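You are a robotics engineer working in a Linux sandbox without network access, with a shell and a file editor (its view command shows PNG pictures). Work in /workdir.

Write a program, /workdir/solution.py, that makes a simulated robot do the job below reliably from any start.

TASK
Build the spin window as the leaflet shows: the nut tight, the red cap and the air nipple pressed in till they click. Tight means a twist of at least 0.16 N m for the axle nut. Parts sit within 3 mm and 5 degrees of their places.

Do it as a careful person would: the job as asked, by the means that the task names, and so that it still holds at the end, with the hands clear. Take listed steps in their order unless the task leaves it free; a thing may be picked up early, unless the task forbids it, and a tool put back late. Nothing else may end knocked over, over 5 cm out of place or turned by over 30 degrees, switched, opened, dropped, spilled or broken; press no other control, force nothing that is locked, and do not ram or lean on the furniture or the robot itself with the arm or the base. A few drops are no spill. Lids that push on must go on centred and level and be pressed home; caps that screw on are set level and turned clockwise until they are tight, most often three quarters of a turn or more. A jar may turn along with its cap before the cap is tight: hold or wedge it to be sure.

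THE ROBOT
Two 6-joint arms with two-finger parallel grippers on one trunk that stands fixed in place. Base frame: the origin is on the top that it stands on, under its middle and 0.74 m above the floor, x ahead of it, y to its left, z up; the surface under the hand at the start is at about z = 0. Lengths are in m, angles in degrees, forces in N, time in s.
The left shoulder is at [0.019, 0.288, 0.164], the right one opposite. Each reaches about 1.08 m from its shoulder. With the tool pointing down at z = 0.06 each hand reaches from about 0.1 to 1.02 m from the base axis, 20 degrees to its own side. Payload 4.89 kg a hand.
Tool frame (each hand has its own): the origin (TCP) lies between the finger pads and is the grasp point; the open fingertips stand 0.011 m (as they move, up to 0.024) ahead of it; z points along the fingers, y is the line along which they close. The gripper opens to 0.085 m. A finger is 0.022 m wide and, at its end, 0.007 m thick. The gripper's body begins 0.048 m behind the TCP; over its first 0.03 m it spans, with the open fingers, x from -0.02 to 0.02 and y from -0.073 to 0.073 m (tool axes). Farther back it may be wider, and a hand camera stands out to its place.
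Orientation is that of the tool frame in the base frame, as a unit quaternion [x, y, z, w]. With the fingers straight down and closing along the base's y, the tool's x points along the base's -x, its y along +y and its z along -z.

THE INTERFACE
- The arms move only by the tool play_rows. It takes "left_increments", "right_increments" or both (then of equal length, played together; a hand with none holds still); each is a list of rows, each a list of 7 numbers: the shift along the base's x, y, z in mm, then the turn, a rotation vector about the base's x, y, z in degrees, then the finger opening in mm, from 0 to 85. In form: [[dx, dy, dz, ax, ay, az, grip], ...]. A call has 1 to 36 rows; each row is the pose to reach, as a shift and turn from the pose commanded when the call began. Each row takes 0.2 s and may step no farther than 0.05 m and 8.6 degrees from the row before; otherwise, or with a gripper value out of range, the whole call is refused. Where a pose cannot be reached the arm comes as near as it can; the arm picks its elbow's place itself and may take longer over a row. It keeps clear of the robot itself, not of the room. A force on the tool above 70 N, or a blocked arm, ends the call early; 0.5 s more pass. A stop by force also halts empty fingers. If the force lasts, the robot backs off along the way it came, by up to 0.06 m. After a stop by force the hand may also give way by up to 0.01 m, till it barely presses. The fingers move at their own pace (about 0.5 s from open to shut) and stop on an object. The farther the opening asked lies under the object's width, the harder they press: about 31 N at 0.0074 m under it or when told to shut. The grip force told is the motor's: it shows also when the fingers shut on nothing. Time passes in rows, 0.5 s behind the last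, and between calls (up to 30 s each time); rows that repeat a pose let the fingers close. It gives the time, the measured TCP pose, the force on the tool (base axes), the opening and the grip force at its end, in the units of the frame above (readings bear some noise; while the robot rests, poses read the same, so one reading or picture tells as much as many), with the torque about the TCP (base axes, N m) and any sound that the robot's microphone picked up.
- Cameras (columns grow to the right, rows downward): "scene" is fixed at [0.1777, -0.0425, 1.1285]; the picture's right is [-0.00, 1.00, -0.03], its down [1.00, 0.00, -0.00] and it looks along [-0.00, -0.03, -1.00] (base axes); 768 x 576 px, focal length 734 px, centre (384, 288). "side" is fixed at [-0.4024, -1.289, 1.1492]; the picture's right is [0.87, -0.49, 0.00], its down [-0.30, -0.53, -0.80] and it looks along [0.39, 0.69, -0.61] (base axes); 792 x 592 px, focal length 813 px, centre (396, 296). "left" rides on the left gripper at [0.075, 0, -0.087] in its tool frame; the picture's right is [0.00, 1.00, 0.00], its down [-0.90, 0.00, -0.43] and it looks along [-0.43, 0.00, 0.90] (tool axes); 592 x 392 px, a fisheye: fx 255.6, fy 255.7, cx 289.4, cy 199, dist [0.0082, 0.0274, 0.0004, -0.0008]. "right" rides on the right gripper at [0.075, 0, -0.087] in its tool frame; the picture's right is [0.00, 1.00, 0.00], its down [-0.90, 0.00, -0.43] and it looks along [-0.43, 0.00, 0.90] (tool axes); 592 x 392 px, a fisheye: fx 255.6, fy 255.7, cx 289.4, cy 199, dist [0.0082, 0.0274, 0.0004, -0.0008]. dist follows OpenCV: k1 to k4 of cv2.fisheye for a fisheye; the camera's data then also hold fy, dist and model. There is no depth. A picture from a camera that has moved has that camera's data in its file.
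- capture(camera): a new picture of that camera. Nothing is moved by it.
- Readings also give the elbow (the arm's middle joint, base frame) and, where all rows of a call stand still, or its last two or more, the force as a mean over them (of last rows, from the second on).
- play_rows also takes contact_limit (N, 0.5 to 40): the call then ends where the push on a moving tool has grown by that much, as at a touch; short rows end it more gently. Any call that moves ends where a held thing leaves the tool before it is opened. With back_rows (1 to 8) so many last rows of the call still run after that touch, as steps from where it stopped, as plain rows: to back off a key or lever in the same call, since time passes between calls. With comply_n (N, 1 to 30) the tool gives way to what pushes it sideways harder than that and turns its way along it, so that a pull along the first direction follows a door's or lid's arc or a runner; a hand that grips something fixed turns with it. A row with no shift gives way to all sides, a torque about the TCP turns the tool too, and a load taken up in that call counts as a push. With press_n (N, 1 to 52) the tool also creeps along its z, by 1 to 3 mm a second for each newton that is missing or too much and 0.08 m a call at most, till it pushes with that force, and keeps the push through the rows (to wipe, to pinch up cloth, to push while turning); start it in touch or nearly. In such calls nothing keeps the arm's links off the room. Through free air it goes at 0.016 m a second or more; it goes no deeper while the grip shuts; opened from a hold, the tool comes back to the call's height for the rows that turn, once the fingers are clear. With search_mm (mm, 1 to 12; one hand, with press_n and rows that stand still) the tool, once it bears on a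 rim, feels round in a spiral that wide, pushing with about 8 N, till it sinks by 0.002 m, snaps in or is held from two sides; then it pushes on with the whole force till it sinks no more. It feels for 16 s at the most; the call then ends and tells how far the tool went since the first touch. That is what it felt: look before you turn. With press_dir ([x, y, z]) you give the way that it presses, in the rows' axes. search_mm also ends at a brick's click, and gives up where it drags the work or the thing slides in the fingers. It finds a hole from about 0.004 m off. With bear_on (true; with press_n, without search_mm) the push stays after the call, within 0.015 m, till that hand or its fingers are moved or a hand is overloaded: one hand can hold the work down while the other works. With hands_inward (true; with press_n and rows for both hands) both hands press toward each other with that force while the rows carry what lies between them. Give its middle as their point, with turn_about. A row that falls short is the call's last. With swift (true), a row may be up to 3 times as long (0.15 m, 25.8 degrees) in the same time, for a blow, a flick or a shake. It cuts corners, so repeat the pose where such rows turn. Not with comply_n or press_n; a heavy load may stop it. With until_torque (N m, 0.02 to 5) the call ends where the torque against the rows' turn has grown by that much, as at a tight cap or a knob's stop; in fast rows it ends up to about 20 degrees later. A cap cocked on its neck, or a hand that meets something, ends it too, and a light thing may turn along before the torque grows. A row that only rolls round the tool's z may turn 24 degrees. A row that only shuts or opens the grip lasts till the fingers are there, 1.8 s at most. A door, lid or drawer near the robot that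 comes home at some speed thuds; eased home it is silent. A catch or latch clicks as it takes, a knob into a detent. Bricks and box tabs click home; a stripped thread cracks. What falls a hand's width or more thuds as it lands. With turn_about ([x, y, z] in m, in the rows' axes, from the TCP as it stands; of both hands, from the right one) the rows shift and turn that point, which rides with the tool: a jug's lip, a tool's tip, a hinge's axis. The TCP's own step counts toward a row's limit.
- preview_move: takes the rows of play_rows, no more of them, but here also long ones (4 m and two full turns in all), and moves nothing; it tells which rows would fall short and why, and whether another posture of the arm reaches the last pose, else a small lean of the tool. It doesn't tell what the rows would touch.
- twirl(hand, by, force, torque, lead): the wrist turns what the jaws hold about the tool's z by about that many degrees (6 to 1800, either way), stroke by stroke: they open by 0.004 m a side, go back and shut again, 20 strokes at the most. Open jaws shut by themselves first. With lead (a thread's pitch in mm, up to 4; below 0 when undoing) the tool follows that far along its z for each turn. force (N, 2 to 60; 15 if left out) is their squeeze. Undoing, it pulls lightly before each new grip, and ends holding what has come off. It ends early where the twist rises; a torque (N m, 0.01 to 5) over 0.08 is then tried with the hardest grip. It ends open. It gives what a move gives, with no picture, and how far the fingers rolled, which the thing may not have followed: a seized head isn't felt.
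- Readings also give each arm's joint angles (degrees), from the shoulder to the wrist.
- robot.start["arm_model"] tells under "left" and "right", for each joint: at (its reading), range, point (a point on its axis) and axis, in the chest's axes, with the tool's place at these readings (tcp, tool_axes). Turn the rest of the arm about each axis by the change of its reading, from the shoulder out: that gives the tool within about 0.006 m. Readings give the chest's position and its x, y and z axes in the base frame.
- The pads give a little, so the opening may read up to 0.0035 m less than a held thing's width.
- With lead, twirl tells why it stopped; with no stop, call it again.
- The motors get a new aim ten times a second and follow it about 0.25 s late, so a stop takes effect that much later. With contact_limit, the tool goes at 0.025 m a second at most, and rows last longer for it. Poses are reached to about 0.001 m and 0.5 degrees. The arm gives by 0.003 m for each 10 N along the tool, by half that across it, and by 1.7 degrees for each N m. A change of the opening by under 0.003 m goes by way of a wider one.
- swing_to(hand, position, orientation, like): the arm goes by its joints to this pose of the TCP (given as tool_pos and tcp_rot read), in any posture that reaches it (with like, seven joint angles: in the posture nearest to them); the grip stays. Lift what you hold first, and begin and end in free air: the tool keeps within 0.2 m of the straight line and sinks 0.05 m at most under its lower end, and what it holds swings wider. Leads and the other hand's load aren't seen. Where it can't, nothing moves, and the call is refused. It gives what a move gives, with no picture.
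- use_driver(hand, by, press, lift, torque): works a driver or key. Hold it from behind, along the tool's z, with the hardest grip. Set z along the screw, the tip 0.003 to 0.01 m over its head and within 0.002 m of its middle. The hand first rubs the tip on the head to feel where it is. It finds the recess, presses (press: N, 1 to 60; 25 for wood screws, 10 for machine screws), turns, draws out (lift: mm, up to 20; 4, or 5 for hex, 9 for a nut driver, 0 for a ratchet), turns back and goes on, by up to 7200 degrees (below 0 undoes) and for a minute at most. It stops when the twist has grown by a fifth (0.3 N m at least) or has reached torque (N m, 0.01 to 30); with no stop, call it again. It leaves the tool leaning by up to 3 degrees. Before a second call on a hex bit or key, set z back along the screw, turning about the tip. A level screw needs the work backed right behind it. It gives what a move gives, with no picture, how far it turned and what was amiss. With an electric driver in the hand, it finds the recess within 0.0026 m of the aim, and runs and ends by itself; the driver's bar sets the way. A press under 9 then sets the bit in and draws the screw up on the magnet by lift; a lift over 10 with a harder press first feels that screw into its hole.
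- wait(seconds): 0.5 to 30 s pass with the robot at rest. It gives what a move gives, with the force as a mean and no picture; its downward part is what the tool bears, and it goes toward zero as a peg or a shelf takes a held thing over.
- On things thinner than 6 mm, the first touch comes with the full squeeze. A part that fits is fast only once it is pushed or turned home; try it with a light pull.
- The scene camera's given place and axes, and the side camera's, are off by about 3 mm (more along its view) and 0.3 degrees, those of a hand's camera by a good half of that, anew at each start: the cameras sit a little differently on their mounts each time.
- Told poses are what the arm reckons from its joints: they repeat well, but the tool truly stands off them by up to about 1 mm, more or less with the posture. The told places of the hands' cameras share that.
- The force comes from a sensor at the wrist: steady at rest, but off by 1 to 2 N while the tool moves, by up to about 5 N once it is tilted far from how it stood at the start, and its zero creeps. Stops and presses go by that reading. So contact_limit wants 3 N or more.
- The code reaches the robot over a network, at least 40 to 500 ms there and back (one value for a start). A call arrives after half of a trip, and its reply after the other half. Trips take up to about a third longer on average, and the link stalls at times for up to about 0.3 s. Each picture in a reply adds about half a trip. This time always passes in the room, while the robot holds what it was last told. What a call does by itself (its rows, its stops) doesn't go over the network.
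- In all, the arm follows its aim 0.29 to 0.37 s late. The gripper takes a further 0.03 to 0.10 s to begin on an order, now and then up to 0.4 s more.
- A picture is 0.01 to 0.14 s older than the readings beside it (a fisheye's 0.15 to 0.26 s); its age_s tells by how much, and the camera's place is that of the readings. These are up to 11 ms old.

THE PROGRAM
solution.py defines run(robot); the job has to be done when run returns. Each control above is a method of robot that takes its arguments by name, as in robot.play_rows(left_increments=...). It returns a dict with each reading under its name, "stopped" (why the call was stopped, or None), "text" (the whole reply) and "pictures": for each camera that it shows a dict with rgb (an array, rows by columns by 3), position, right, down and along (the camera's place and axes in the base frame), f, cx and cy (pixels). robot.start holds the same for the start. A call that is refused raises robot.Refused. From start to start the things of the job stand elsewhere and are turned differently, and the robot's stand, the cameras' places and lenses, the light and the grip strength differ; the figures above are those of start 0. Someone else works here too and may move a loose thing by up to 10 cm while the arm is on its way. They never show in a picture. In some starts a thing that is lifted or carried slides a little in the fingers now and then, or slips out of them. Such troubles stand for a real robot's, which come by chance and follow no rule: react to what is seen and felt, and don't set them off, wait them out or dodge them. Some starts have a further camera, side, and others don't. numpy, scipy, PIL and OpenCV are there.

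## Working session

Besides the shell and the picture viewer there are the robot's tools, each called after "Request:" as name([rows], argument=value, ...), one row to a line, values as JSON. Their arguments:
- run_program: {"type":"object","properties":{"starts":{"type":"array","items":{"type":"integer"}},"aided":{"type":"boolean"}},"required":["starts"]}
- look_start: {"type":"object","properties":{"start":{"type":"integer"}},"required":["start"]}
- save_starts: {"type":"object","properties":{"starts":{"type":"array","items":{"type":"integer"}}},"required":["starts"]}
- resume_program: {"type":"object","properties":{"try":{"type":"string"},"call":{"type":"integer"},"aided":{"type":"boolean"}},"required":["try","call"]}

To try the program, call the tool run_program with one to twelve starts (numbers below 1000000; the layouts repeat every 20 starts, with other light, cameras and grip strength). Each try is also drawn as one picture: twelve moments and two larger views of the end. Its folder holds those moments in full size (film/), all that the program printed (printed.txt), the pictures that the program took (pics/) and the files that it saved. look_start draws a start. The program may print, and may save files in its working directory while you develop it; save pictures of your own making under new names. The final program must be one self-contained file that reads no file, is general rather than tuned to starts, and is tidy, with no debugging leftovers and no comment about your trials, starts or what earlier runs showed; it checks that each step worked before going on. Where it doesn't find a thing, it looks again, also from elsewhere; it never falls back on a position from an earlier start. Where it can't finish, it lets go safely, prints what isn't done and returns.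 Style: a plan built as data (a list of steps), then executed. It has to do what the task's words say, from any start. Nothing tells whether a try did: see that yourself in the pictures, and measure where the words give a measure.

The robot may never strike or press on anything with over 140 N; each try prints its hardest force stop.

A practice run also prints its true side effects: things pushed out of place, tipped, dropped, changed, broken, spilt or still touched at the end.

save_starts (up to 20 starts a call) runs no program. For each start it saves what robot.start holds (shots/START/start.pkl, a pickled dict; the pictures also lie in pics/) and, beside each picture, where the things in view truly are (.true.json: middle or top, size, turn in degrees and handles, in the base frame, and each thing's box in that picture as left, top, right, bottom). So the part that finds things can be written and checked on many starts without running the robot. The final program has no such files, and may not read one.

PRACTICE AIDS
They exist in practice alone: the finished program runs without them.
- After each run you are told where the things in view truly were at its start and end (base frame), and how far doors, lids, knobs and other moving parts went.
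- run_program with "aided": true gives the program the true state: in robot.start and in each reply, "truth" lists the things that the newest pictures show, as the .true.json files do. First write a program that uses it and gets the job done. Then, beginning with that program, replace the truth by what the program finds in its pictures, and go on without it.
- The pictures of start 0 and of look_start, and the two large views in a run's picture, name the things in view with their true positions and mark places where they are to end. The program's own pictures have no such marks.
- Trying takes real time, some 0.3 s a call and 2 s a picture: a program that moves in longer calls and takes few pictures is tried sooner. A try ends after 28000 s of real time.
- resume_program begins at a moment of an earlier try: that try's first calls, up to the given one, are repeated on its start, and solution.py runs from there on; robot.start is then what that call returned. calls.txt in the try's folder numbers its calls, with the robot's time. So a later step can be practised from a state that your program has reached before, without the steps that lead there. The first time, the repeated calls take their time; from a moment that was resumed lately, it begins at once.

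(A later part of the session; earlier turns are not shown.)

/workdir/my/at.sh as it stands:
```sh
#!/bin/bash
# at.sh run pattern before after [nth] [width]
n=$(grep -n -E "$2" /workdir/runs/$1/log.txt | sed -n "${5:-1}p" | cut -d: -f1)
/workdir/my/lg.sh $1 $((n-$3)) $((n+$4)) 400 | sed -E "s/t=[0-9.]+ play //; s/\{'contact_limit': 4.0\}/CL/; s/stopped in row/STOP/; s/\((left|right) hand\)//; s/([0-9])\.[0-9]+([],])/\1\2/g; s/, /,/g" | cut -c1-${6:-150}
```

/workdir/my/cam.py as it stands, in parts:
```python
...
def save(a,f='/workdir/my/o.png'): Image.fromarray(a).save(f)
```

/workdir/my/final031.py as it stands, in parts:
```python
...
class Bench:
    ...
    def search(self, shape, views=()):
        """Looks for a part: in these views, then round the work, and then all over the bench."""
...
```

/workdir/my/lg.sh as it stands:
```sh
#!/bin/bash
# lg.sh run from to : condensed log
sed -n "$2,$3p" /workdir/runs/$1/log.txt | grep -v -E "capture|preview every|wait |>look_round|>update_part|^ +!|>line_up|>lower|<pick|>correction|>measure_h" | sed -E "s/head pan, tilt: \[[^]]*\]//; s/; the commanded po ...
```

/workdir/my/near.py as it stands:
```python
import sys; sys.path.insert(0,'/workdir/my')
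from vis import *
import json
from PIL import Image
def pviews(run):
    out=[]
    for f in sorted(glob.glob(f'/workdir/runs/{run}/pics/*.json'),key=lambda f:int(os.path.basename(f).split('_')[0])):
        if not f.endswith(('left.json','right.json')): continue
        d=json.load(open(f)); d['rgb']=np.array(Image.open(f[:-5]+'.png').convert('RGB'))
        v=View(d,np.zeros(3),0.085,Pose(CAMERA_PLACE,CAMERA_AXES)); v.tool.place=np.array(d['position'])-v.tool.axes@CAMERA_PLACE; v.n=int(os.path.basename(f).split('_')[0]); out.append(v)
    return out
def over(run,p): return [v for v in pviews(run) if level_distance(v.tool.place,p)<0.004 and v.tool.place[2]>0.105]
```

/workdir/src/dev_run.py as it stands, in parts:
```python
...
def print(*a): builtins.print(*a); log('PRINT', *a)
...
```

View /workdir/my/o.png

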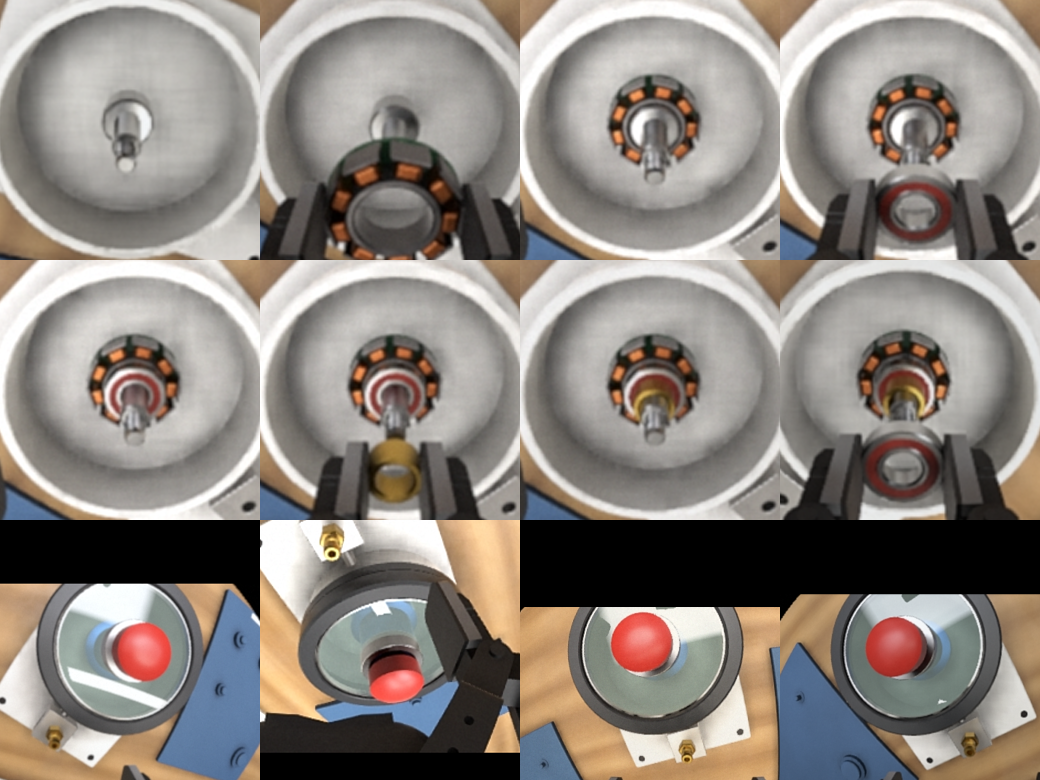

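```bash
cd /workdir; python - <<'E'
import glob,re,numpy as np
out=[]
for f in sorted(glob.glob('runs/0[12][2369]_*/log.txt')+glob.glob('runs/017_*/log.txt')):
    L=open(f).read().split('\n')
    for i,l in enumerate(L):
        if '<tighten True' in l:
            fin=float(re.search(r'Tz (\S+)',L[i-1]).group(1)); t=float(re.search(r't=(\S+)',L[i-1]).group(1))
            for j in range(i,0,-1):
                m=re.search(r' wait .*Tz (\S+) g (\S+)',L[j])
                if m and float(m.group(2))>40: out.append((round(fin-float(m.group(1)),2),fin,float(m.group(1)),t,f[5:17])); break
out.sort(); print(len(out)); print(*out[:8],sep='\n'); print(out[-1]); z=np.array([o[2] for o in out]); print(z.min(),z.max(),z.std())
E
my/at.sh 026_start200 "<tighten True" 16 3 1 400 | cut -c1-150; grep -B14 "<tighten True" runs/026_start200/log.txt | grep -o "Tz.*" | cut -c1-100
```

```text
76
(0.23, 0.26, 0.03, 667.6, '017_start121')
(0.23, 0.26, 0.03, 770.3, '026_start219')
(0.23, 0.27, 0.04, 1114.9, '019_start152')
(0.24, 0.26, 0.02, 966.0, '023_start180')
(0.24, 0.26, 0.02, 1276.4, '026_start212')
(0.24, 0.27, 0.03, 664.6, '022_start179')
(0.25, 0.26, 0.01, 813.5, '019_start144')
(0.25, 0.26, 0.01, 1174.3, '016_start103')
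(0.33, 0.3, -0.03, 695.8, '022_start175')
-0.04 0.04 0.017537060085838038
 #459 r 15x[0,0,0,-0,-0,-300,24] {'press_n': 3,'until_torque': 0.12} -> [291,-29,100] F [0,-0,-0] g 29.1 14.3 STOP 5 : the torque grew by the amount a
 #460 r 2x[0,0,0,0,0,0,45] -> [291,-29,100] F [-0,-0,-0] g 45.6 0.1
 TRUE motor stator [292,-30,19] [0,0] tilt 0 yaw 150.0
 TRUE rotor [292,-30,40] [0,0] tilt 0 yaw 2.0
 <measure_housing 0.0006 window housing foot [291.53 -29.87 0. ] tilt 0.0 m 0.81
 #463 r 4x[0,0,0,0,0,-81,45] {'swift': True} -> [291,-29,100] F [-0,-0,-0] g 45.6 0.1
 #464 r 1x[0,-0,0,-0,-0,0,45] -> [291,-29,101] F [-0,-0,-0] g 45.6 0.0
 #465 r 2x[0,0,0,0,0,0,17] -> [291,-29,101] F [-0,0,-0] g 29.7 31.0
 >tighten
 #466 r 3x[0,0,0,-0,-0,-3,17] -> [291,-29,101] F [-0,-0,-0] g 29.7 30.5
 #467 r 3x[0,0,0,-0,-0,-3,17] -> [291,-29,101] F [-0,-0,-0] g 29.1 30.8
 #468 r 3x[0,0,0,-0,-0,-3,17] -> [291,-29,101] F [-0,-0,-0] g 29.1 31.0
 #469 r 3x[0,0,0,-0,-0,-3,17] -> [291,-29,101] F [-0,-0,-0] g 28.8 30.7
 <tighten True 
 >release
 #470 r 2x[0,0,0,0,0,0,36] -> [291,-29,101] F [-0,-0,-0] g 36.3 0.1
 #471 r 3x[-0,-0,36,0,-0,-0,36] -> [291,-29,137] F [-0,-0,-0] g 36.3 0.0
Tz -0.02 g 45.6 0.2
Tz -0.02 g 45.6 0.1
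Tz -0.01 g 45.6 0.0
Tz -0.02 g 29.7 31.0
Tz 0.13 g 29.7 30.5
Tz 0.04 g 29.1 30.8
Tz 0.16 g 29.1 31.0
Tz 0.28 g 28.8 30.7
```

```bash
cd /workdir; cmp solution.py my/final031.py && echo unchanged
```

```text
unchanged
```

Request:
run_program(starts=[232,233,234,235,236,237,238,239])

```text
start 232: the program ran to its end; ended at 946 s after 563 calls; force stops 0; side effects: none; picture: runs/032_start232/film.png
truly, at the start (base frame, m): window housing middle [0.312, 0.058, 0.036], turned 154.0 degrees; motor stator middle [0.296, 0.432, 0.007], turned 23.0 degrees; ball bearing middle [0.235, 0.225, 0.018], turned -90.0 degrees; bearing spacer middle [0.305, 0.225, 0.02], turned -90.0 degrees; ball bearing middle [0.235, 0.288, 0.018], turned -90.0 degrees; rotor middle [0.415, 0.379, 0.033], turned -139.0 degrees; glass disc middle [0.179, -0.284, 0.016], turned -13.0 degrees; guard ring middle [0.345, -0.253, 0.02], turned -94.0 degrees; axle nut middle [0.116, 0.131, 0.016], turned -124.0 degrees; hub cap middle [0.172, -0.111, 0.014], turned 56.0 degrees; air nipple middle [0.151, 0.226, 0.021], turned 137.0 degrees; grey t-shirt middle [0.564, 0.452, 0.054], its own corners (two of the hem, then the upper outer ends) [[0.535, 0.364, 0.002], [0.553, 0.412, 0.001], [0.626, 0.349, 0.017], [0.607, 0.379, 0.005]], the middle of its top edge [0.569, 0.481, 0.098], 10% lying open; leaflet middle [0.589, 0.031, 0.133], turned -90.0 degrees; glass board middle [0.3, -0.227, 0.01], turned -92.0 degrees; motor board middle [0.305, 0.285, 0.011], turned -90.0 degrees
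truly, at the end (base frame, m): window housing middle [0.312, 0.058, 0.036], turned 154.0 degrees; motor stator middle [0.33, 0.049, 0.019], turned 23.0 degrees; ball bearing middle [0.33, 0.05, 0.032], turned -114.0 degrees; bearing spacer middle [0.33, 0.05, 0.042], turned -120.0 degrees; ball bearing middle [0.33, 0.05, 0.052], turned -69.0 degrees; rotor middle [0.33, 0.05, 0.04], turned 125.0 degrees; glass disc middle [0.329, 0.05, 0.066], turned 3.0 degrees; guard ring middle [0.33, 0.05, 0.054], turned -137.0 degrees; axle nut middle [0.33, 0.05, 0.072], turned -154.0 degrees; hub cap middle [0.33, 0.05, 0.086], turned 41.0 degrees; air nipple middle [0.245, 0.091, 0.041], turned 120.0 degrees; blue t-shirt middle [0.569, -0.343, 0.044], its own corners (two of the hem, then the upper outer ends) [[0.568, -0.22, 0.002], [0.576, -0.362, 0.001], [0.473, -0.242, 0.001], [0.626, -0.272, 0.001]], the middle of its top edge [0.535, -0.48, 0.005], 13% lying open; glass board middle [0.3, -0.227, 0.01], turned -92.0 degrees
The spin window is built.

start 233: the program ran to its end; ended at 900 s after 550 calls; force stops 0; side effects: none; picture: runs/032_start233/film.png
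truly, at the start (base frame, m): window housing middle [0.368, -0.05, 0.036], turned 121.0 degrees; motor stator middle [0.392, 0.304, 0.011], turned 118.0 degrees; ball bearing middle [0.285, 0.125, 0.018], turned -90.0 degrees; bearing spacer middle [0.355, 0.125, 0.02], turned -90.0 degrees; ball bearing middle [0.285, 0.188, 0.018], turned -90.0 degrees; rotor middle [0.214, 0.139, 0.032], turned 153.0 degrees; glass disc middle [0.426, -0.261, 0.022], turned -93.0 degrees; guard ring middle [0.349, -0.463, 0.02], turned 163.0 degrees; axle nut middle [0.222, -0.147, 0.016], turned -68.0 degrees; hub cap middle [0.258, -0.293, 0.017], turned 77.0 degrees; air nipple middle [0.367, 0.093, 0.029], turned 56.0 degrees; leaflet middle [0.643, -0.026, 0.133], turned -89.0 degrees; grey t-shirt middle [0.614, 0.352, 0.054], its own corners (two of the hem, then the upper outer ends) [[0.585, 0.264, 0.002], [0.603, 0.312, 0.001], [0.676, 0.249, 0.017], [0.657, 0.279, 0.005]], the middle of its top edge [0.619, 0.381, 0.098], 10% lying open; motor board middle [0.355, 0.185, 0.011], turned -90.0 degrees; glass board middle [0.372, -0.336, 0.01], turned -93.0 degrees; blue t-shirt middle [0.619, -0.443, 0.044], its own corners (two of the hem, then the upper outer ends) [[0.618, -0.32, 0.002], [0.626, -0.462, 0.001], [0.523, -0.342, 0.001], [0.676, -0.372, 0.001]], the middle of its top edge [0.585, -0.58, 0.005], 13% lying open
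truly, at the end (base frame, m): window housing middle [0.367, -0.05, 0.036], turned 121.0 degrees; motor stator middle [0.378, -0.067, 0.019], turned 91.0 degrees; ball bearing middle [0.378, -0.067, 0.032], turned -106.0 degrees; bearing spacer middle [0.378, -0.068, 0.042], turned -86.0 degrees; ball bearing middle [0.378, -0.067, 0.052], turned -124.0 degrees; rotor middle [0.378, -0.067, 0.04], turned 108.0 degrees; glass disc middle [0.378, -0.067, 0.066], turned -48.0 degrees; guard ring middle [0.378, -0.068, 0.054], turned 44.0 degrees; axle nut middle [0.378, -0.068, 0.072], turned -42.0 degrees; hub cap middle [0.378, -0.068, 0.086], turned 84.0 degrees; air nipple middle [0.329, 0.013, 0.041], turned 43.0 degrees; glass board middle [0.372, -0.336, 0.01], turned -93.0 degrees; blue t-shirt middle [0.619, -0.443, 0.044], its own corners (two of the hem, then the upper outer ends) [[0.618, -0.32, 0.002], [0.626, -0.462, 0.001], [0.523, -0.342, 0.001], [0.676, -0.372, 0.001]], the middle of its top edge [0.585, -0.58, 0.005], 13% lying open
The spin window is built.

start 234: the program ran to its end; ended at 859 s after 546 calls; force stops 0; side effects: none; picture: runs/032_start234/film.png
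truly, at the start (base frame, m): window housing middle [0.282, -0.003, 0.036], turned -82.0 degrees; motor stator middle [0.296, 0.271, 0.015], turned -169.0 degrees; ball bearing middle [0.222, 0.171, 0.018], turned -89.0 degrees; bearing spacer middle [0.292, 0.173, 0.02], turned -89.0 degrees; ball bearing middle [0.221, 0.234, 0.018], turned -89.0 degrees; rotor middle [0.249, 0.398, 0.027], turned -170.0 degrees; glass disc middle [0.355, -0.192, 0.022], turned -90.0 degrees; guard ring middle [0.278, -0.402, 0.02], turned 30.0 degrees; axle nut middle [0.454, -0.177, 0.016], turned -148.0 degrees; hub cap middle [0.153, 0.009, 0.009], turned 3.0 degrees; air nipple middle [0.396, 0.062, 0.021], turned 155.0 degrees; grey t-shirt middle [0.564, 0.402, 0.054], its own corners (two of the hem, then the upper outer ends) [[0.535, 0.314, 0.002], [0.553, 0.362, 0.001], [0.626, 0.299, 0.017], [0.607, 0.329, 0.005]], the middle of its top edge [0.569, 0.431, 0.098], 10% lying open; blue t-shirt middle [0.569, -0.393, 0.044], its own corners (two of the hem, then the upper outer ends) [[0.568, -0.27, 0.002], [0.576, -0.412, 0.001], [0.473, -0.292, 0.001], [0.626, -0.322, 0.001]], the middle of its top edge [0.535, -0.53, 0.005], 13% lying open; leaflet middle [0.599, 0.08, 0.133], turned -91.0 degrees; glass board middle [0.305, -0.27, 0.01], turned -90.0 degrees; motor board middle [0.291, 0.233, 0.011], turned -89.0 degrees
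truly, at the end (base frame, m): window housing middle [0.281, -0.003, 0.036], turned -82.0 degrees; motor stator middle [0.278, 0.016, 0.019], turned 175.0 degrees; ball bearing middle [0.278, 0.017, 0.032], turned -110.0 degrees; bearing spacer middle [0.278, 0.017, 0.042], turned -115.0 degrees; ball bearing middle [0.278, 0.017, 0.052], turned -107.0 degrees; rotor middle [0.278, 0.017, 0.04], turned 172.0 degrees; glass disc middle [0.278, 0.017, 0.066], turned -49.0 degrees; guard ring middle [0.278, 0.016, 0.054], turned -137.0 degrees; axle nut middle [0.278, 0.017, 0.072], turned -104.0 degrees; hub cap middle [0.278, 0.017, 0.086], turned -1.0 degrees; air nipple middle [0.291, -0.076, 0.041], turned -164.0 degrees; blue t-shirt middle [0.569, -0.393, 0.044], its own corners (two of the hem, then the upper outer ends) [[0.568, -0.27, 0.002], [0.576, -0.412, 0.001], [0.473, -0.292, 0.001], [0.626, -0.322, 0.001]], the middle of its top edge [0.535, -0.53, 0.005], 13% lying open; glass board middle [0.305, -0.27, 0.01], turned -90.0 degrees
The spin window is built.

start 235: the program ran to its end; ended at 843 s after 549 calls; force stops 0; side effects: none; picture: runs/032_start235/film.png
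truly, at the start (base frame, m): window housing middle [0.276, -0.006, 0.036], turned -81.0 degrees; motor stator middle [0.365, 0.334, 0.015], turned -54.0 degrees; ball bearing middle [0.235, 0.175, 0.018], turned -90.0 degrees; bearing spacer middle [0.305, 0.175, 0.02], turned -90.0 degrees; ball bearing middle [0.235, 0.238, 0.018], turned -90.0 degrees; rotor middle [0.242, 0.329, 0.035], turned -177.0 degrees; glass disc middle [0.349, -0.201, 0.022], turned -90.0 degrees; guard ring middle [0.321, -0.421, 0.02], turned 25.0 degrees; axle nut middle [0.433, 0.029, 0.016], turned -36.0 degrees; hub cap middle [0.1, -0.054, 0.009], turned 49.0 degrees; air nipple middle [0.379, 0.131, 0.021], turned -13.0 degrees; leaflet middle [0.599, 0.041, 0.133], turned -90.0 degrees; grey t-shirt middle [0.564, 0.402, 0.054], its own corners (two of the hem, then the upper outer ends) [[0.535, 0.314, 0.002], [0.553, 0.362, 0.001], [0.626, 0.299, 0.017], [0.607, 0.329, 0.005]], the middle of its top edge [0.569, 0.431, 0.098], 10% lying open; blue t-shirt middle [0.569, -0.393, 0.044], its own corners (two of the hem, then the upper outer ends) [[0.568, -0.27, 0.002], [0.576, -0.412, 0.001], [0.473, -0.292, 0.001], [0.626, -0.322, 0.001]], the middle of its top edge [0.535, -0.53, 0.005], 13% lying open; glass board middle [0.299, -0.279, 0.01], turned -90.0 degrees
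truly, at the end (base frame, m): window housing middle [0.276, -0.007, 0.036], turned -81.0 degrees; motor stator middle [0.273, 0.013, 0.019], turned -55.0 degrees; ball bearing middle [0.273, 0.013, 0.032], turned -117.0 degrees; bearing spacer middle [0.273, 0.013, 0.042], turned -117.0 degrees; ball bearing middle [0.273, 0.013, 0.052], turned -111.0 degrees; rotor middle [0.273, 0.014, 0.04], turned -150.0 degrees; glass disc middle [0.272, 0.013, 0.066], turned -53.0 degrees; guard ring middle [0.273, 0.013, 0.054], turned -142.0 degrees; axle nut middle [0.273, 0.013, 0.072], turned 5.0 degrees; hub cap middle [0.273, 0.014, 0.087], turned -75.0 degrees; air nipple middle [0.288, -0.08, 0.041], turned 46.0 degrees; blue t-shirt middle [0.569, -0.393, 0.044], its own corners (two of the hem, then the upper outer ends) [[0.568, -0.27, 0.002], [0.576, -0.412, 0.001], [0.473, -0.292, 0.001], [0.626, -0.322, 0.001]], the middle of its top edge [0.535, -0.53, 0.005], 13% lying open; glass board middle [0.299, -0.279, 0.01], turned -90.0 degrees
The spin window is built.

start 236: the program ran to its end; ended at 1085 s after 641 calls; force stops 0; side effects: none; picture: runs/032_start236/film.png
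truly, at the start (base frame, m): window housing middle [0.255, 0.055, 0.036], turned -75.0 degrees; motor stator middle [0.341, 0.388, 0.015], turned 165.0 degrees; ball bearing middle [0.284, 0.231, 0.018], turned -92.0 degrees; bearing spacer middle [0.354, 0.229, 0.02], turned -92.0 degrees; ball bearing middle [0.286, 0.294, 0.018], turned -92.0 degrees; rotor middle [0.433, 0.058, 0.027], turned -79.0 degrees; glass disc middle [0.385, -0.141, 0.022], turned -87.0 degrees; guard ring middle [0.369, -0.331, 0.02], turned 91.0 degrees; axle nut middle [0.243, -0.182, 0.024], turned -172.0 degrees; hub cap middle [0.249, -0.315, 0.017], turned -137.0 degrees; air nipple middle [0.194, 0.242, 0.021], turned 62.0 degrees; grey t-shirt middle [0.614, 0.452, 0.054], its own corners (two of the hem, then the upper outer ends) [[0.585, 0.364, 0.002], [0.603, 0.412, 0.001], [0.676, 0.349, 0.017], [0.657, 0.379, 0.005]], the middle of its top edge [0.619, 0.481, 0.098], 10% lying open; leaflet middle [0.653, 0.091, 0.133], turned -95.0 degrees; motor board middle [0.356, 0.289, 0.011], turned -92.0 degrees; glass board middle [0.34, -0.222, 0.01], turned -87.0 degrees; blue t-shirt middle [0.619, -0.343, 0.044], its own corners (two of the hem, then the upper outer ends) [[0.618, -0.22, 0.002], [0.626, -0.362, 0.001], [0.523, -0.242, 0.001], [0.676, -0.272, 0.001]], the middle of its top edge [0.585, -0.48, 0.005], 13% lying open
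truly, at the end (base frame, m): window housing middle [0.255, 0.055, 0.036], turned -75.0 degrees; motor stator middle [0.25, 0.074, 0.019], turned 97.0 degrees; ball bearing middle [0.25, 0.074, 0.032], turned -125.0 degrees; bearing spacer middle [0.25, 0.074, 0.042], turned -118.0 degrees; ball bearing middle [0.25, 0.074, 0.052], turned -119.0 degrees; rotor middle [0.25, 0.074, 0.04], turned -31.0 degrees; glass disc middle [0.249, 0.074, 0.066], turned -30.0 degrees; guard ring middle [0.249, 0.074, 0.054], turned 83.0 degrees; axle nut middle [0.25, 0.074, 0.072], turned 148.0 degrees; hub cap middle [0.249, 0.074, 0.087], turned -179.0 degrees; air nipple middle [0.274, -0.016, 0.041], turned 105.0 degrees; blue t-shirt middle [0.619, -0.343, 0.044], its own corners (two of the hem, then the upper outer ends) [[0.618, -0.22, 0.002], [0.626, -0.362, 0.001], [0.523, -0.242, 0.001], [0.676, -0.272, 0.001]], the middle of its top edge [0.585, -0.48, 0.005], 13% lying open; glass board middle [0.34, -0.222, 0.01], turned -87.0 degrees
Trying again, as the part slipped out of the fingers.
Trying again, as the rotor was found elsewhere.
Trying again, as the rotor is not in the fingers.
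Trying again, as the rotor was found elsewhere.
The spin window is built.

start 237: the program ran to its end; ended at 915 s after 581 calls; force stops 0; side effects: none; picture: runs/032_start237/film.png
truly, at the start (base frame, m): window housing middle [0.3, -0.001, 0.036], turned 10.0 degrees; motor stator middle [0.167, 0.269, 0.011], turned -137.0 degrees; ball bearing middle [0.237, 0.196, 0.018], turned -91.0 degrees; bearing spacer middle [0.307, 0.195, 0.02], turned -91.0 degrees; ball bearing middle [0.238, 0.259, 0.018], turned -91.0 degrees; rotor middle [0.383, 0.308, 0.035], turned 125.0 degrees; glass disc middle [0.354, -0.206, 0.022], turned -90.0 degrees; guard ring middle [0.275, -0.385, 0.02], turned 77.0 degrees; axle nut middle [0.194, -0.182, 0.024], turned -7.0 degrees; hub cap middle [0.109, -0.135, 0.009], turned 143.0 degrees; air nipple middle [0.303, 0.273, 0.029], turned 93.0 degrees; grey t-shirt middle [0.564, 0.402, 0.054], its own corners (two of the hem, then the upper outer ends) [[0.535, 0.314, 0.002], [0.553, 0.362, 0.001], [0.626, 0.299, 0.017], [0.607, 0.329, 0.005]], the middle of its top edge [0.569, 0.431, 0.098], 10% lying open; leaflet middle [0.593, 0.033, 0.133], turned -89.0 degrees; motor board middle [0.308, 0.255, 0.011], turned -91.0 degrees; blue t-shirt middle [0.569, -0.393, 0.044], its own corners (two of the hem, then the upper outer ends) [[0.568, -0.27, 0.002], [0.576, -0.412, 0.001], [0.473, -0.292, 0.001], [0.626, -0.322, 0.001]], the middle of its top edge [0.535, -0.53, 0.005], 13% lying open; glass board middle [0.305, -0.284, 0.01], turned -90.0 degrees
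truly, at the end (base frame, m): window housing middle [0.3, 0.0, 0.036], turned 10.0 degrees; motor stator middle [0.28, -0.004, 0.019], turned -90.0 degrees; ball bearing middle [0.28, -0.004, 0.032], turned -119.0 degrees; bearing spacer middle [0.28, -0.004, 0.042], turned -119.0 degrees; ball bearing middle [0.28, -0.004, 0.052], turned -64.0 degrees; rotor middle [0.28, -0.004, 0.04], turned 180.0 degrees; glass disc middle [0.28, -0.004, 0.066], turned -128.0 degrees; guard ring middle [0.28, -0.004, 0.054], turned -91.0 degrees; axle nut middle [0.28, -0.004, 0.072], turned -23.0 degrees; hub cap middle [0.28, -0.004, 0.087], turned 170.0 degrees; air nipple middle [0.373, 0.013, 0.041], turned 121.0 degrees; grey t-shirt middle [0.564, 0.402, 0.054], its own corners (two of the hem, then the upper outer ends) [[0.535, 0.314, 0.002], [0.553, 0.362, 0.001], [0.626, 0.299, 0.017], [0.607, 0.329, 0.005]], the middle of its top edge [0.569, 0.431, 0.098], 10% lying open; motor board middle [0.308, 0.255, 0.011], turned -91.0 degrees
Trying again, as the bearing spacer is not in the fingers.
The spin window is built.

start 238: the program ran to its end; ended at 923 s after 557 calls; force stops 0; side effects: none; picture: runs/032_start238/film.png
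truly, at the start (base frame, m): window housing middle [0.249, -0.063, 0.036], turned -7.0 degrees; motor stator middle [0.459, 0.158, 0.007], turned 158.0 degrees; ball bearing middle [0.235, 0.075, 0.018], turned -90.0 degrees; bearing spacer middle [0.305, 0.075, 0.02], turned -90.0 degrees; ball bearing middle [0.235, 0.138, 0.018], turned -90.0 degrees; rotor middle [0.204, 0.239, 0.033], turned -144.0 degrees; glass disc middle [0.355, -0.292, 0.022], turned -90.0 degrees; guard ring middle [0.332, -0.468, 0.02], turned -105.0 degrees; axle nut middle [0.19, -0.242, 0.024], turned 123.0 degrees; hub cap middle [0.205, -0.436, 0.017], turned 44.0 degrees; air nipple middle [0.405, -0.133, 0.021], turned -92.0 degrees; blue t-shirt middle [0.569, -0.493, 0.044], its own corners (two of the hem, then the upper outer ends) [[0.568, -0.37, 0.002], [0.576, -0.512, 0.001], [0.473, -0.391, 0.001], [0.626, -0.421, 0.001]], the middle of its top edge [0.535, -0.629, 0.005], 13% lying open; leaflet middle [0.586, -0.105, 0.133], turned -94.0 degrees; grey t-shirt middle [0.564, 0.302, 0.054], its own corners (two of the hem, then the upper outer ends) [[0.535, 0.214, 0.002], [0.553, 0.262, 0.001], [0.625, 0.199, 0.017], [0.607, 0.23, 0.005]], the middle of its top edge [0.569, 0.332, 0.098], 10% lying open; motor board middle [0.305, 0.135, 0.011], turned -90.0 degrees; glass board middle [0.305, -0.37, 0.01], turned -90.0 degrees
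truly, at the end (base frame, m): window housing middle [0.248, -0.062, 0.036], turned -7.0 degrees; motor stator middle [0.228, -0.06, 0.019], turned 95.0 degrees; ball bearing middle [0.229, -0.06, 0.032], turned -91.0 degrees; bearing spacer middle [0.228, -0.06, 0.042], turned -119.0 degrees; ball bearing middle [0.228, -0.06, 0.052], turned -120.0 degrees; rotor middle [0.229, -0.06, 0.04], turned 151.0 degrees; glass disc middle [0.229, -0.06, 0.066], turned -81.0 degrees; guard ring middle [0.228, -0.06, 0.054], turned 121.0 degrees; axle nut middle [0.228, -0.06, 0.072], turned 97.0 degrees; hub cap middle [0.228, -0.06, 0.086], turned -139.0 degrees; air nipple middle [0.322, -0.071, 0.041], turned -134.0 degrees; blue t-shirt middle [0.569, -0.493, 0.044], its own corners (two of the hem, then the upper outer ends) [[0.568, -0.37, 0.002], [0.576, -0.512, 0.001], [0.473, -0.391, 0.001], [0.626, -0.421, 0.001]], the middle of its top edge [0.535, -0.629, 0.005], 13% lying open; glass board middle [0.305, -0.37, 0.01], turned -90.0 degrees; leaflet middle [0.586, -0.105, 0.133], turned -94.0 degrees
The spin window is built.

start 239: the program ran to its end; ended at 790 s after 549 calls; force stops 0; side effects: none; picture: runs/032_start239/film.png
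truly, at the start (base frame, m): window housing middle [0.235, -0.02, 0.036], turned -13.0 degrees; motor stator middle [0.16, 0.291, 0.007], turned 117.0 degrees; ball bearing middle [0.245, 0.184, 0.018], turned -89.0 degrees; bearing spacer middle [0.315, 0.186, 0.02], turned -89.0 degrees; ball bearing middle [0.244, 0.247, 0.018], turned -89.0 degrees; rotor middle [0.095, 0.161, 0.027], turned -32.0 degrees; glass disc middle [0.355, -0.192, 0.022], turned -90.0 degrees; guard ring middle [0.311, -0.395, 0.02], turned -83.0 degrees; axle nut middle [0.06, -0.234, 0.016], turned 97.0 degrees; hub cap middle [0.458, 0.048, 0.009], turned -74.0 degrees; air nipple middle [0.401, 0.114, 0.021], turned -4.0 degrees; grey t-shirt middle [0.564, 0.402, 0.054], its own corners (two of the hem, then the upper outer ends) [[0.535, 0.314, 0.002], [0.553, 0.362, 0.001], [0.626, 0.299, 0.017], [0.607, 0.329, 0.005]], the middle of its top edge [0.569, 0.431, 0.098], 10% lying open; leaflet middle [0.611, -0.04, 0.133], turned -91.0 degrees; blue t-shirt middle [0.569, -0.393, 0.044], its own corners (two of the hem, then the upper outer ends) [[0.568, -0.27, 0.002], [0.576, -0.412, 0.001], [0.473, -0.292, 0.001], [0.626, -0.322, 0.001]], the middle of its top edge [0.535, -0.53, 0.005], 13% lying open; motor board middle [0.314, 0.246, 0.011], turned -89.0 degrees; collet board middle [0.495, 0.375, 0.709], turned -90.0 degrees
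truly, at the end (base frame, m): window housing middle [0.235, -0.021, 0.036], turned -13.0 degrees; motor stator middle [0.215, -0.016, 0.019], turned 164.0 degrees; ball bearing middle [0.215, -0.016, 0.032], turned -70.0 degrees; bearing spacer middle [0.215, -0.016, 0.042], turned -68.0 degrees; ball bearing middle [0.215, -0.016, 0.052], turned -119.0 degrees; rotor middle [0.215, -0.016, 0.04], turned -79.0 degrees; glass disc middle [0.215, -0.017, 0.066], turned -114.0 degrees; guard ring middle [0.216, -0.016, 0.054], turned 134.0 degrees; axle nut middle [0.215, -0.016, 0.072], turned 75.0 degrees; hub cap middle [0.215, -0.016, 0.086], turned -35.0 degrees; air nipple middle [0.307, -0.037, 0.041], turned -15.0 degrees; blue t-shirt middle [0.569, -0.393, 0.044], its own corners (two of the hem, then the upper outer ends) [[0.568, -0.27, 0.002], [0.576, -0.412, 0.001], [0.473, -0.292, 0.001], [0.626, -0.322, 0.001]], the middle of its top edge [0.535, -0.53, 0.005], 13% lying open; glass board middle [0.305, -0.27, 0.01], turned -90.0 degrees
The spin window is built.
```

```bash
cd /workdir; cat > /tmp/t.py <<'E'
exec(open('/workdir/my/near.py').read())
ims=[cv2.resize(pviews(os.path.basename(d))[-1].picture['rgb'],(296,196),interpolation=cv2.INTER_AREA) for d in sorted(glob.glob('/workdir/runs/03[12]_*'))]
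Image.fromarray(np.vstack([np.hstack(ims[i:i+4]) for i in range(0,20,4)])).save('/workdir/my/o.png')
E
python /tmp/t.py; grep -c "slipped" runs/03[12]_*/printed.txt | grep -v ":0"; grep -E "not in the fingers|did not go" runs/03[12]_*/printed.txt; cmp solution.py my/final031.py && echo unchanged; python -m pyflakes solution.py; grep -n "^import\|^from" solution.py
```

```text
runs/031_start223/printed.txt:2
runs/031_start225/printed.txt:1
runs/031_start229/printed.txt:4
runs/032_start236/printed.txt:1
runs/031_start222/printed.txt:Trying again, as the rotor did not go in.
runs/032_start236/printed.txt:Trying again, as the rotor is not in the fingers.
runs/032_start237/printed.txt:Trying again, as the bearing spacer is not in the fingers.
unchanged
5:import re
6:from collections import namedtuple
7:from dataclasses import dataclass
8:from functools import cached_property, partial
9:from itertools import islice, product
10:from typing import Callable
12:import cv2
13:import numpy as np
14:from scipy import ndimage
15:from scipy.spatial.transform import Rotation
python3.13: No module named pyflakes
```

View /workdir/my/o.png

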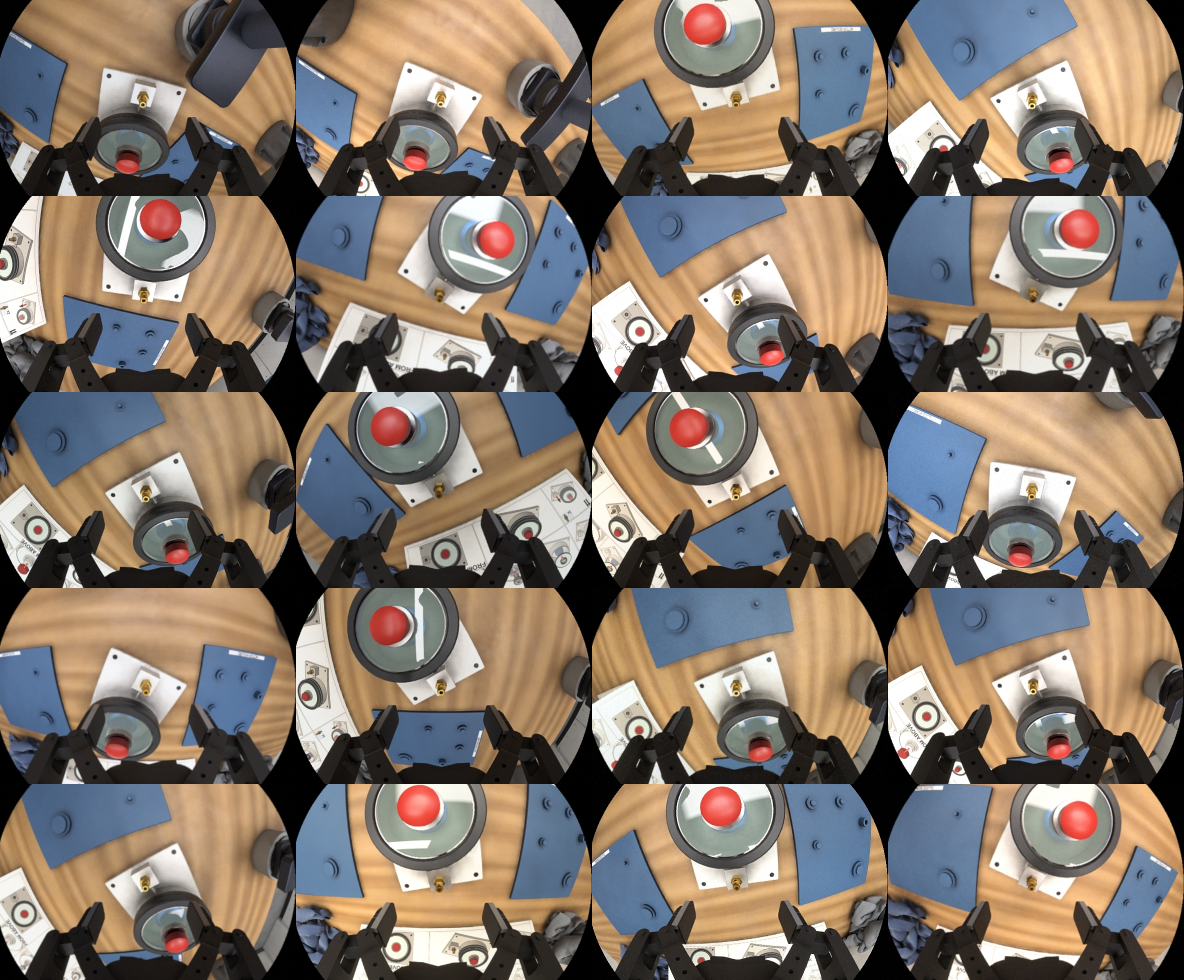

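```bash
cd /workdir; python - <<'E'
import ast,dis,builtins,re,types,solution
src=open('solution.py').read(); tree=ast.parse(src)
def codes(c):
    yield c
    for k in c.co_consts:
        if isinstance(k,types.CodeType): yield from codes(k)
g={i.argval for c in codes(compile(src,'s','exec')) for i in dis.get_instructions(c) if i.opname=='LOAD_GLOBAL'}
print('undefined:',[n for n in g if not hasattr(solution,n) and not hasattr(builtins,n)])
names=[n for n in vars(solution) if not n.startswith('__')]+[n.name for n in ast.walk(tree) if isinstance(n,ast.FunctionDef) and not n.name.startswith('__')]
print('unused:',[n for n in set(names) if len(re.findall(r'\b'+n+r'\b',src))<2])
A=[n for n in ast.walk(tree) if isinstance(n,ast.Attribute) and ast.unparse(n.value) in('self','self.arms','arms')]
known={n.attr for n in A if isinstance(n.ctx,ast.Store)}|{a for c in vars(solution).values() if isinstance(c,type) for a in [*dir(c),*getattr(c,'__annotations__',{})]}
print('unknown attributes:',{n.attr for n in A}-known)
E
cmp solution.py runs/032_start239/solution.py && echo "same file as the last tries"
```

```text
undefined: []
unused: []
unknown attributes: set()
same file as the last tries
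```

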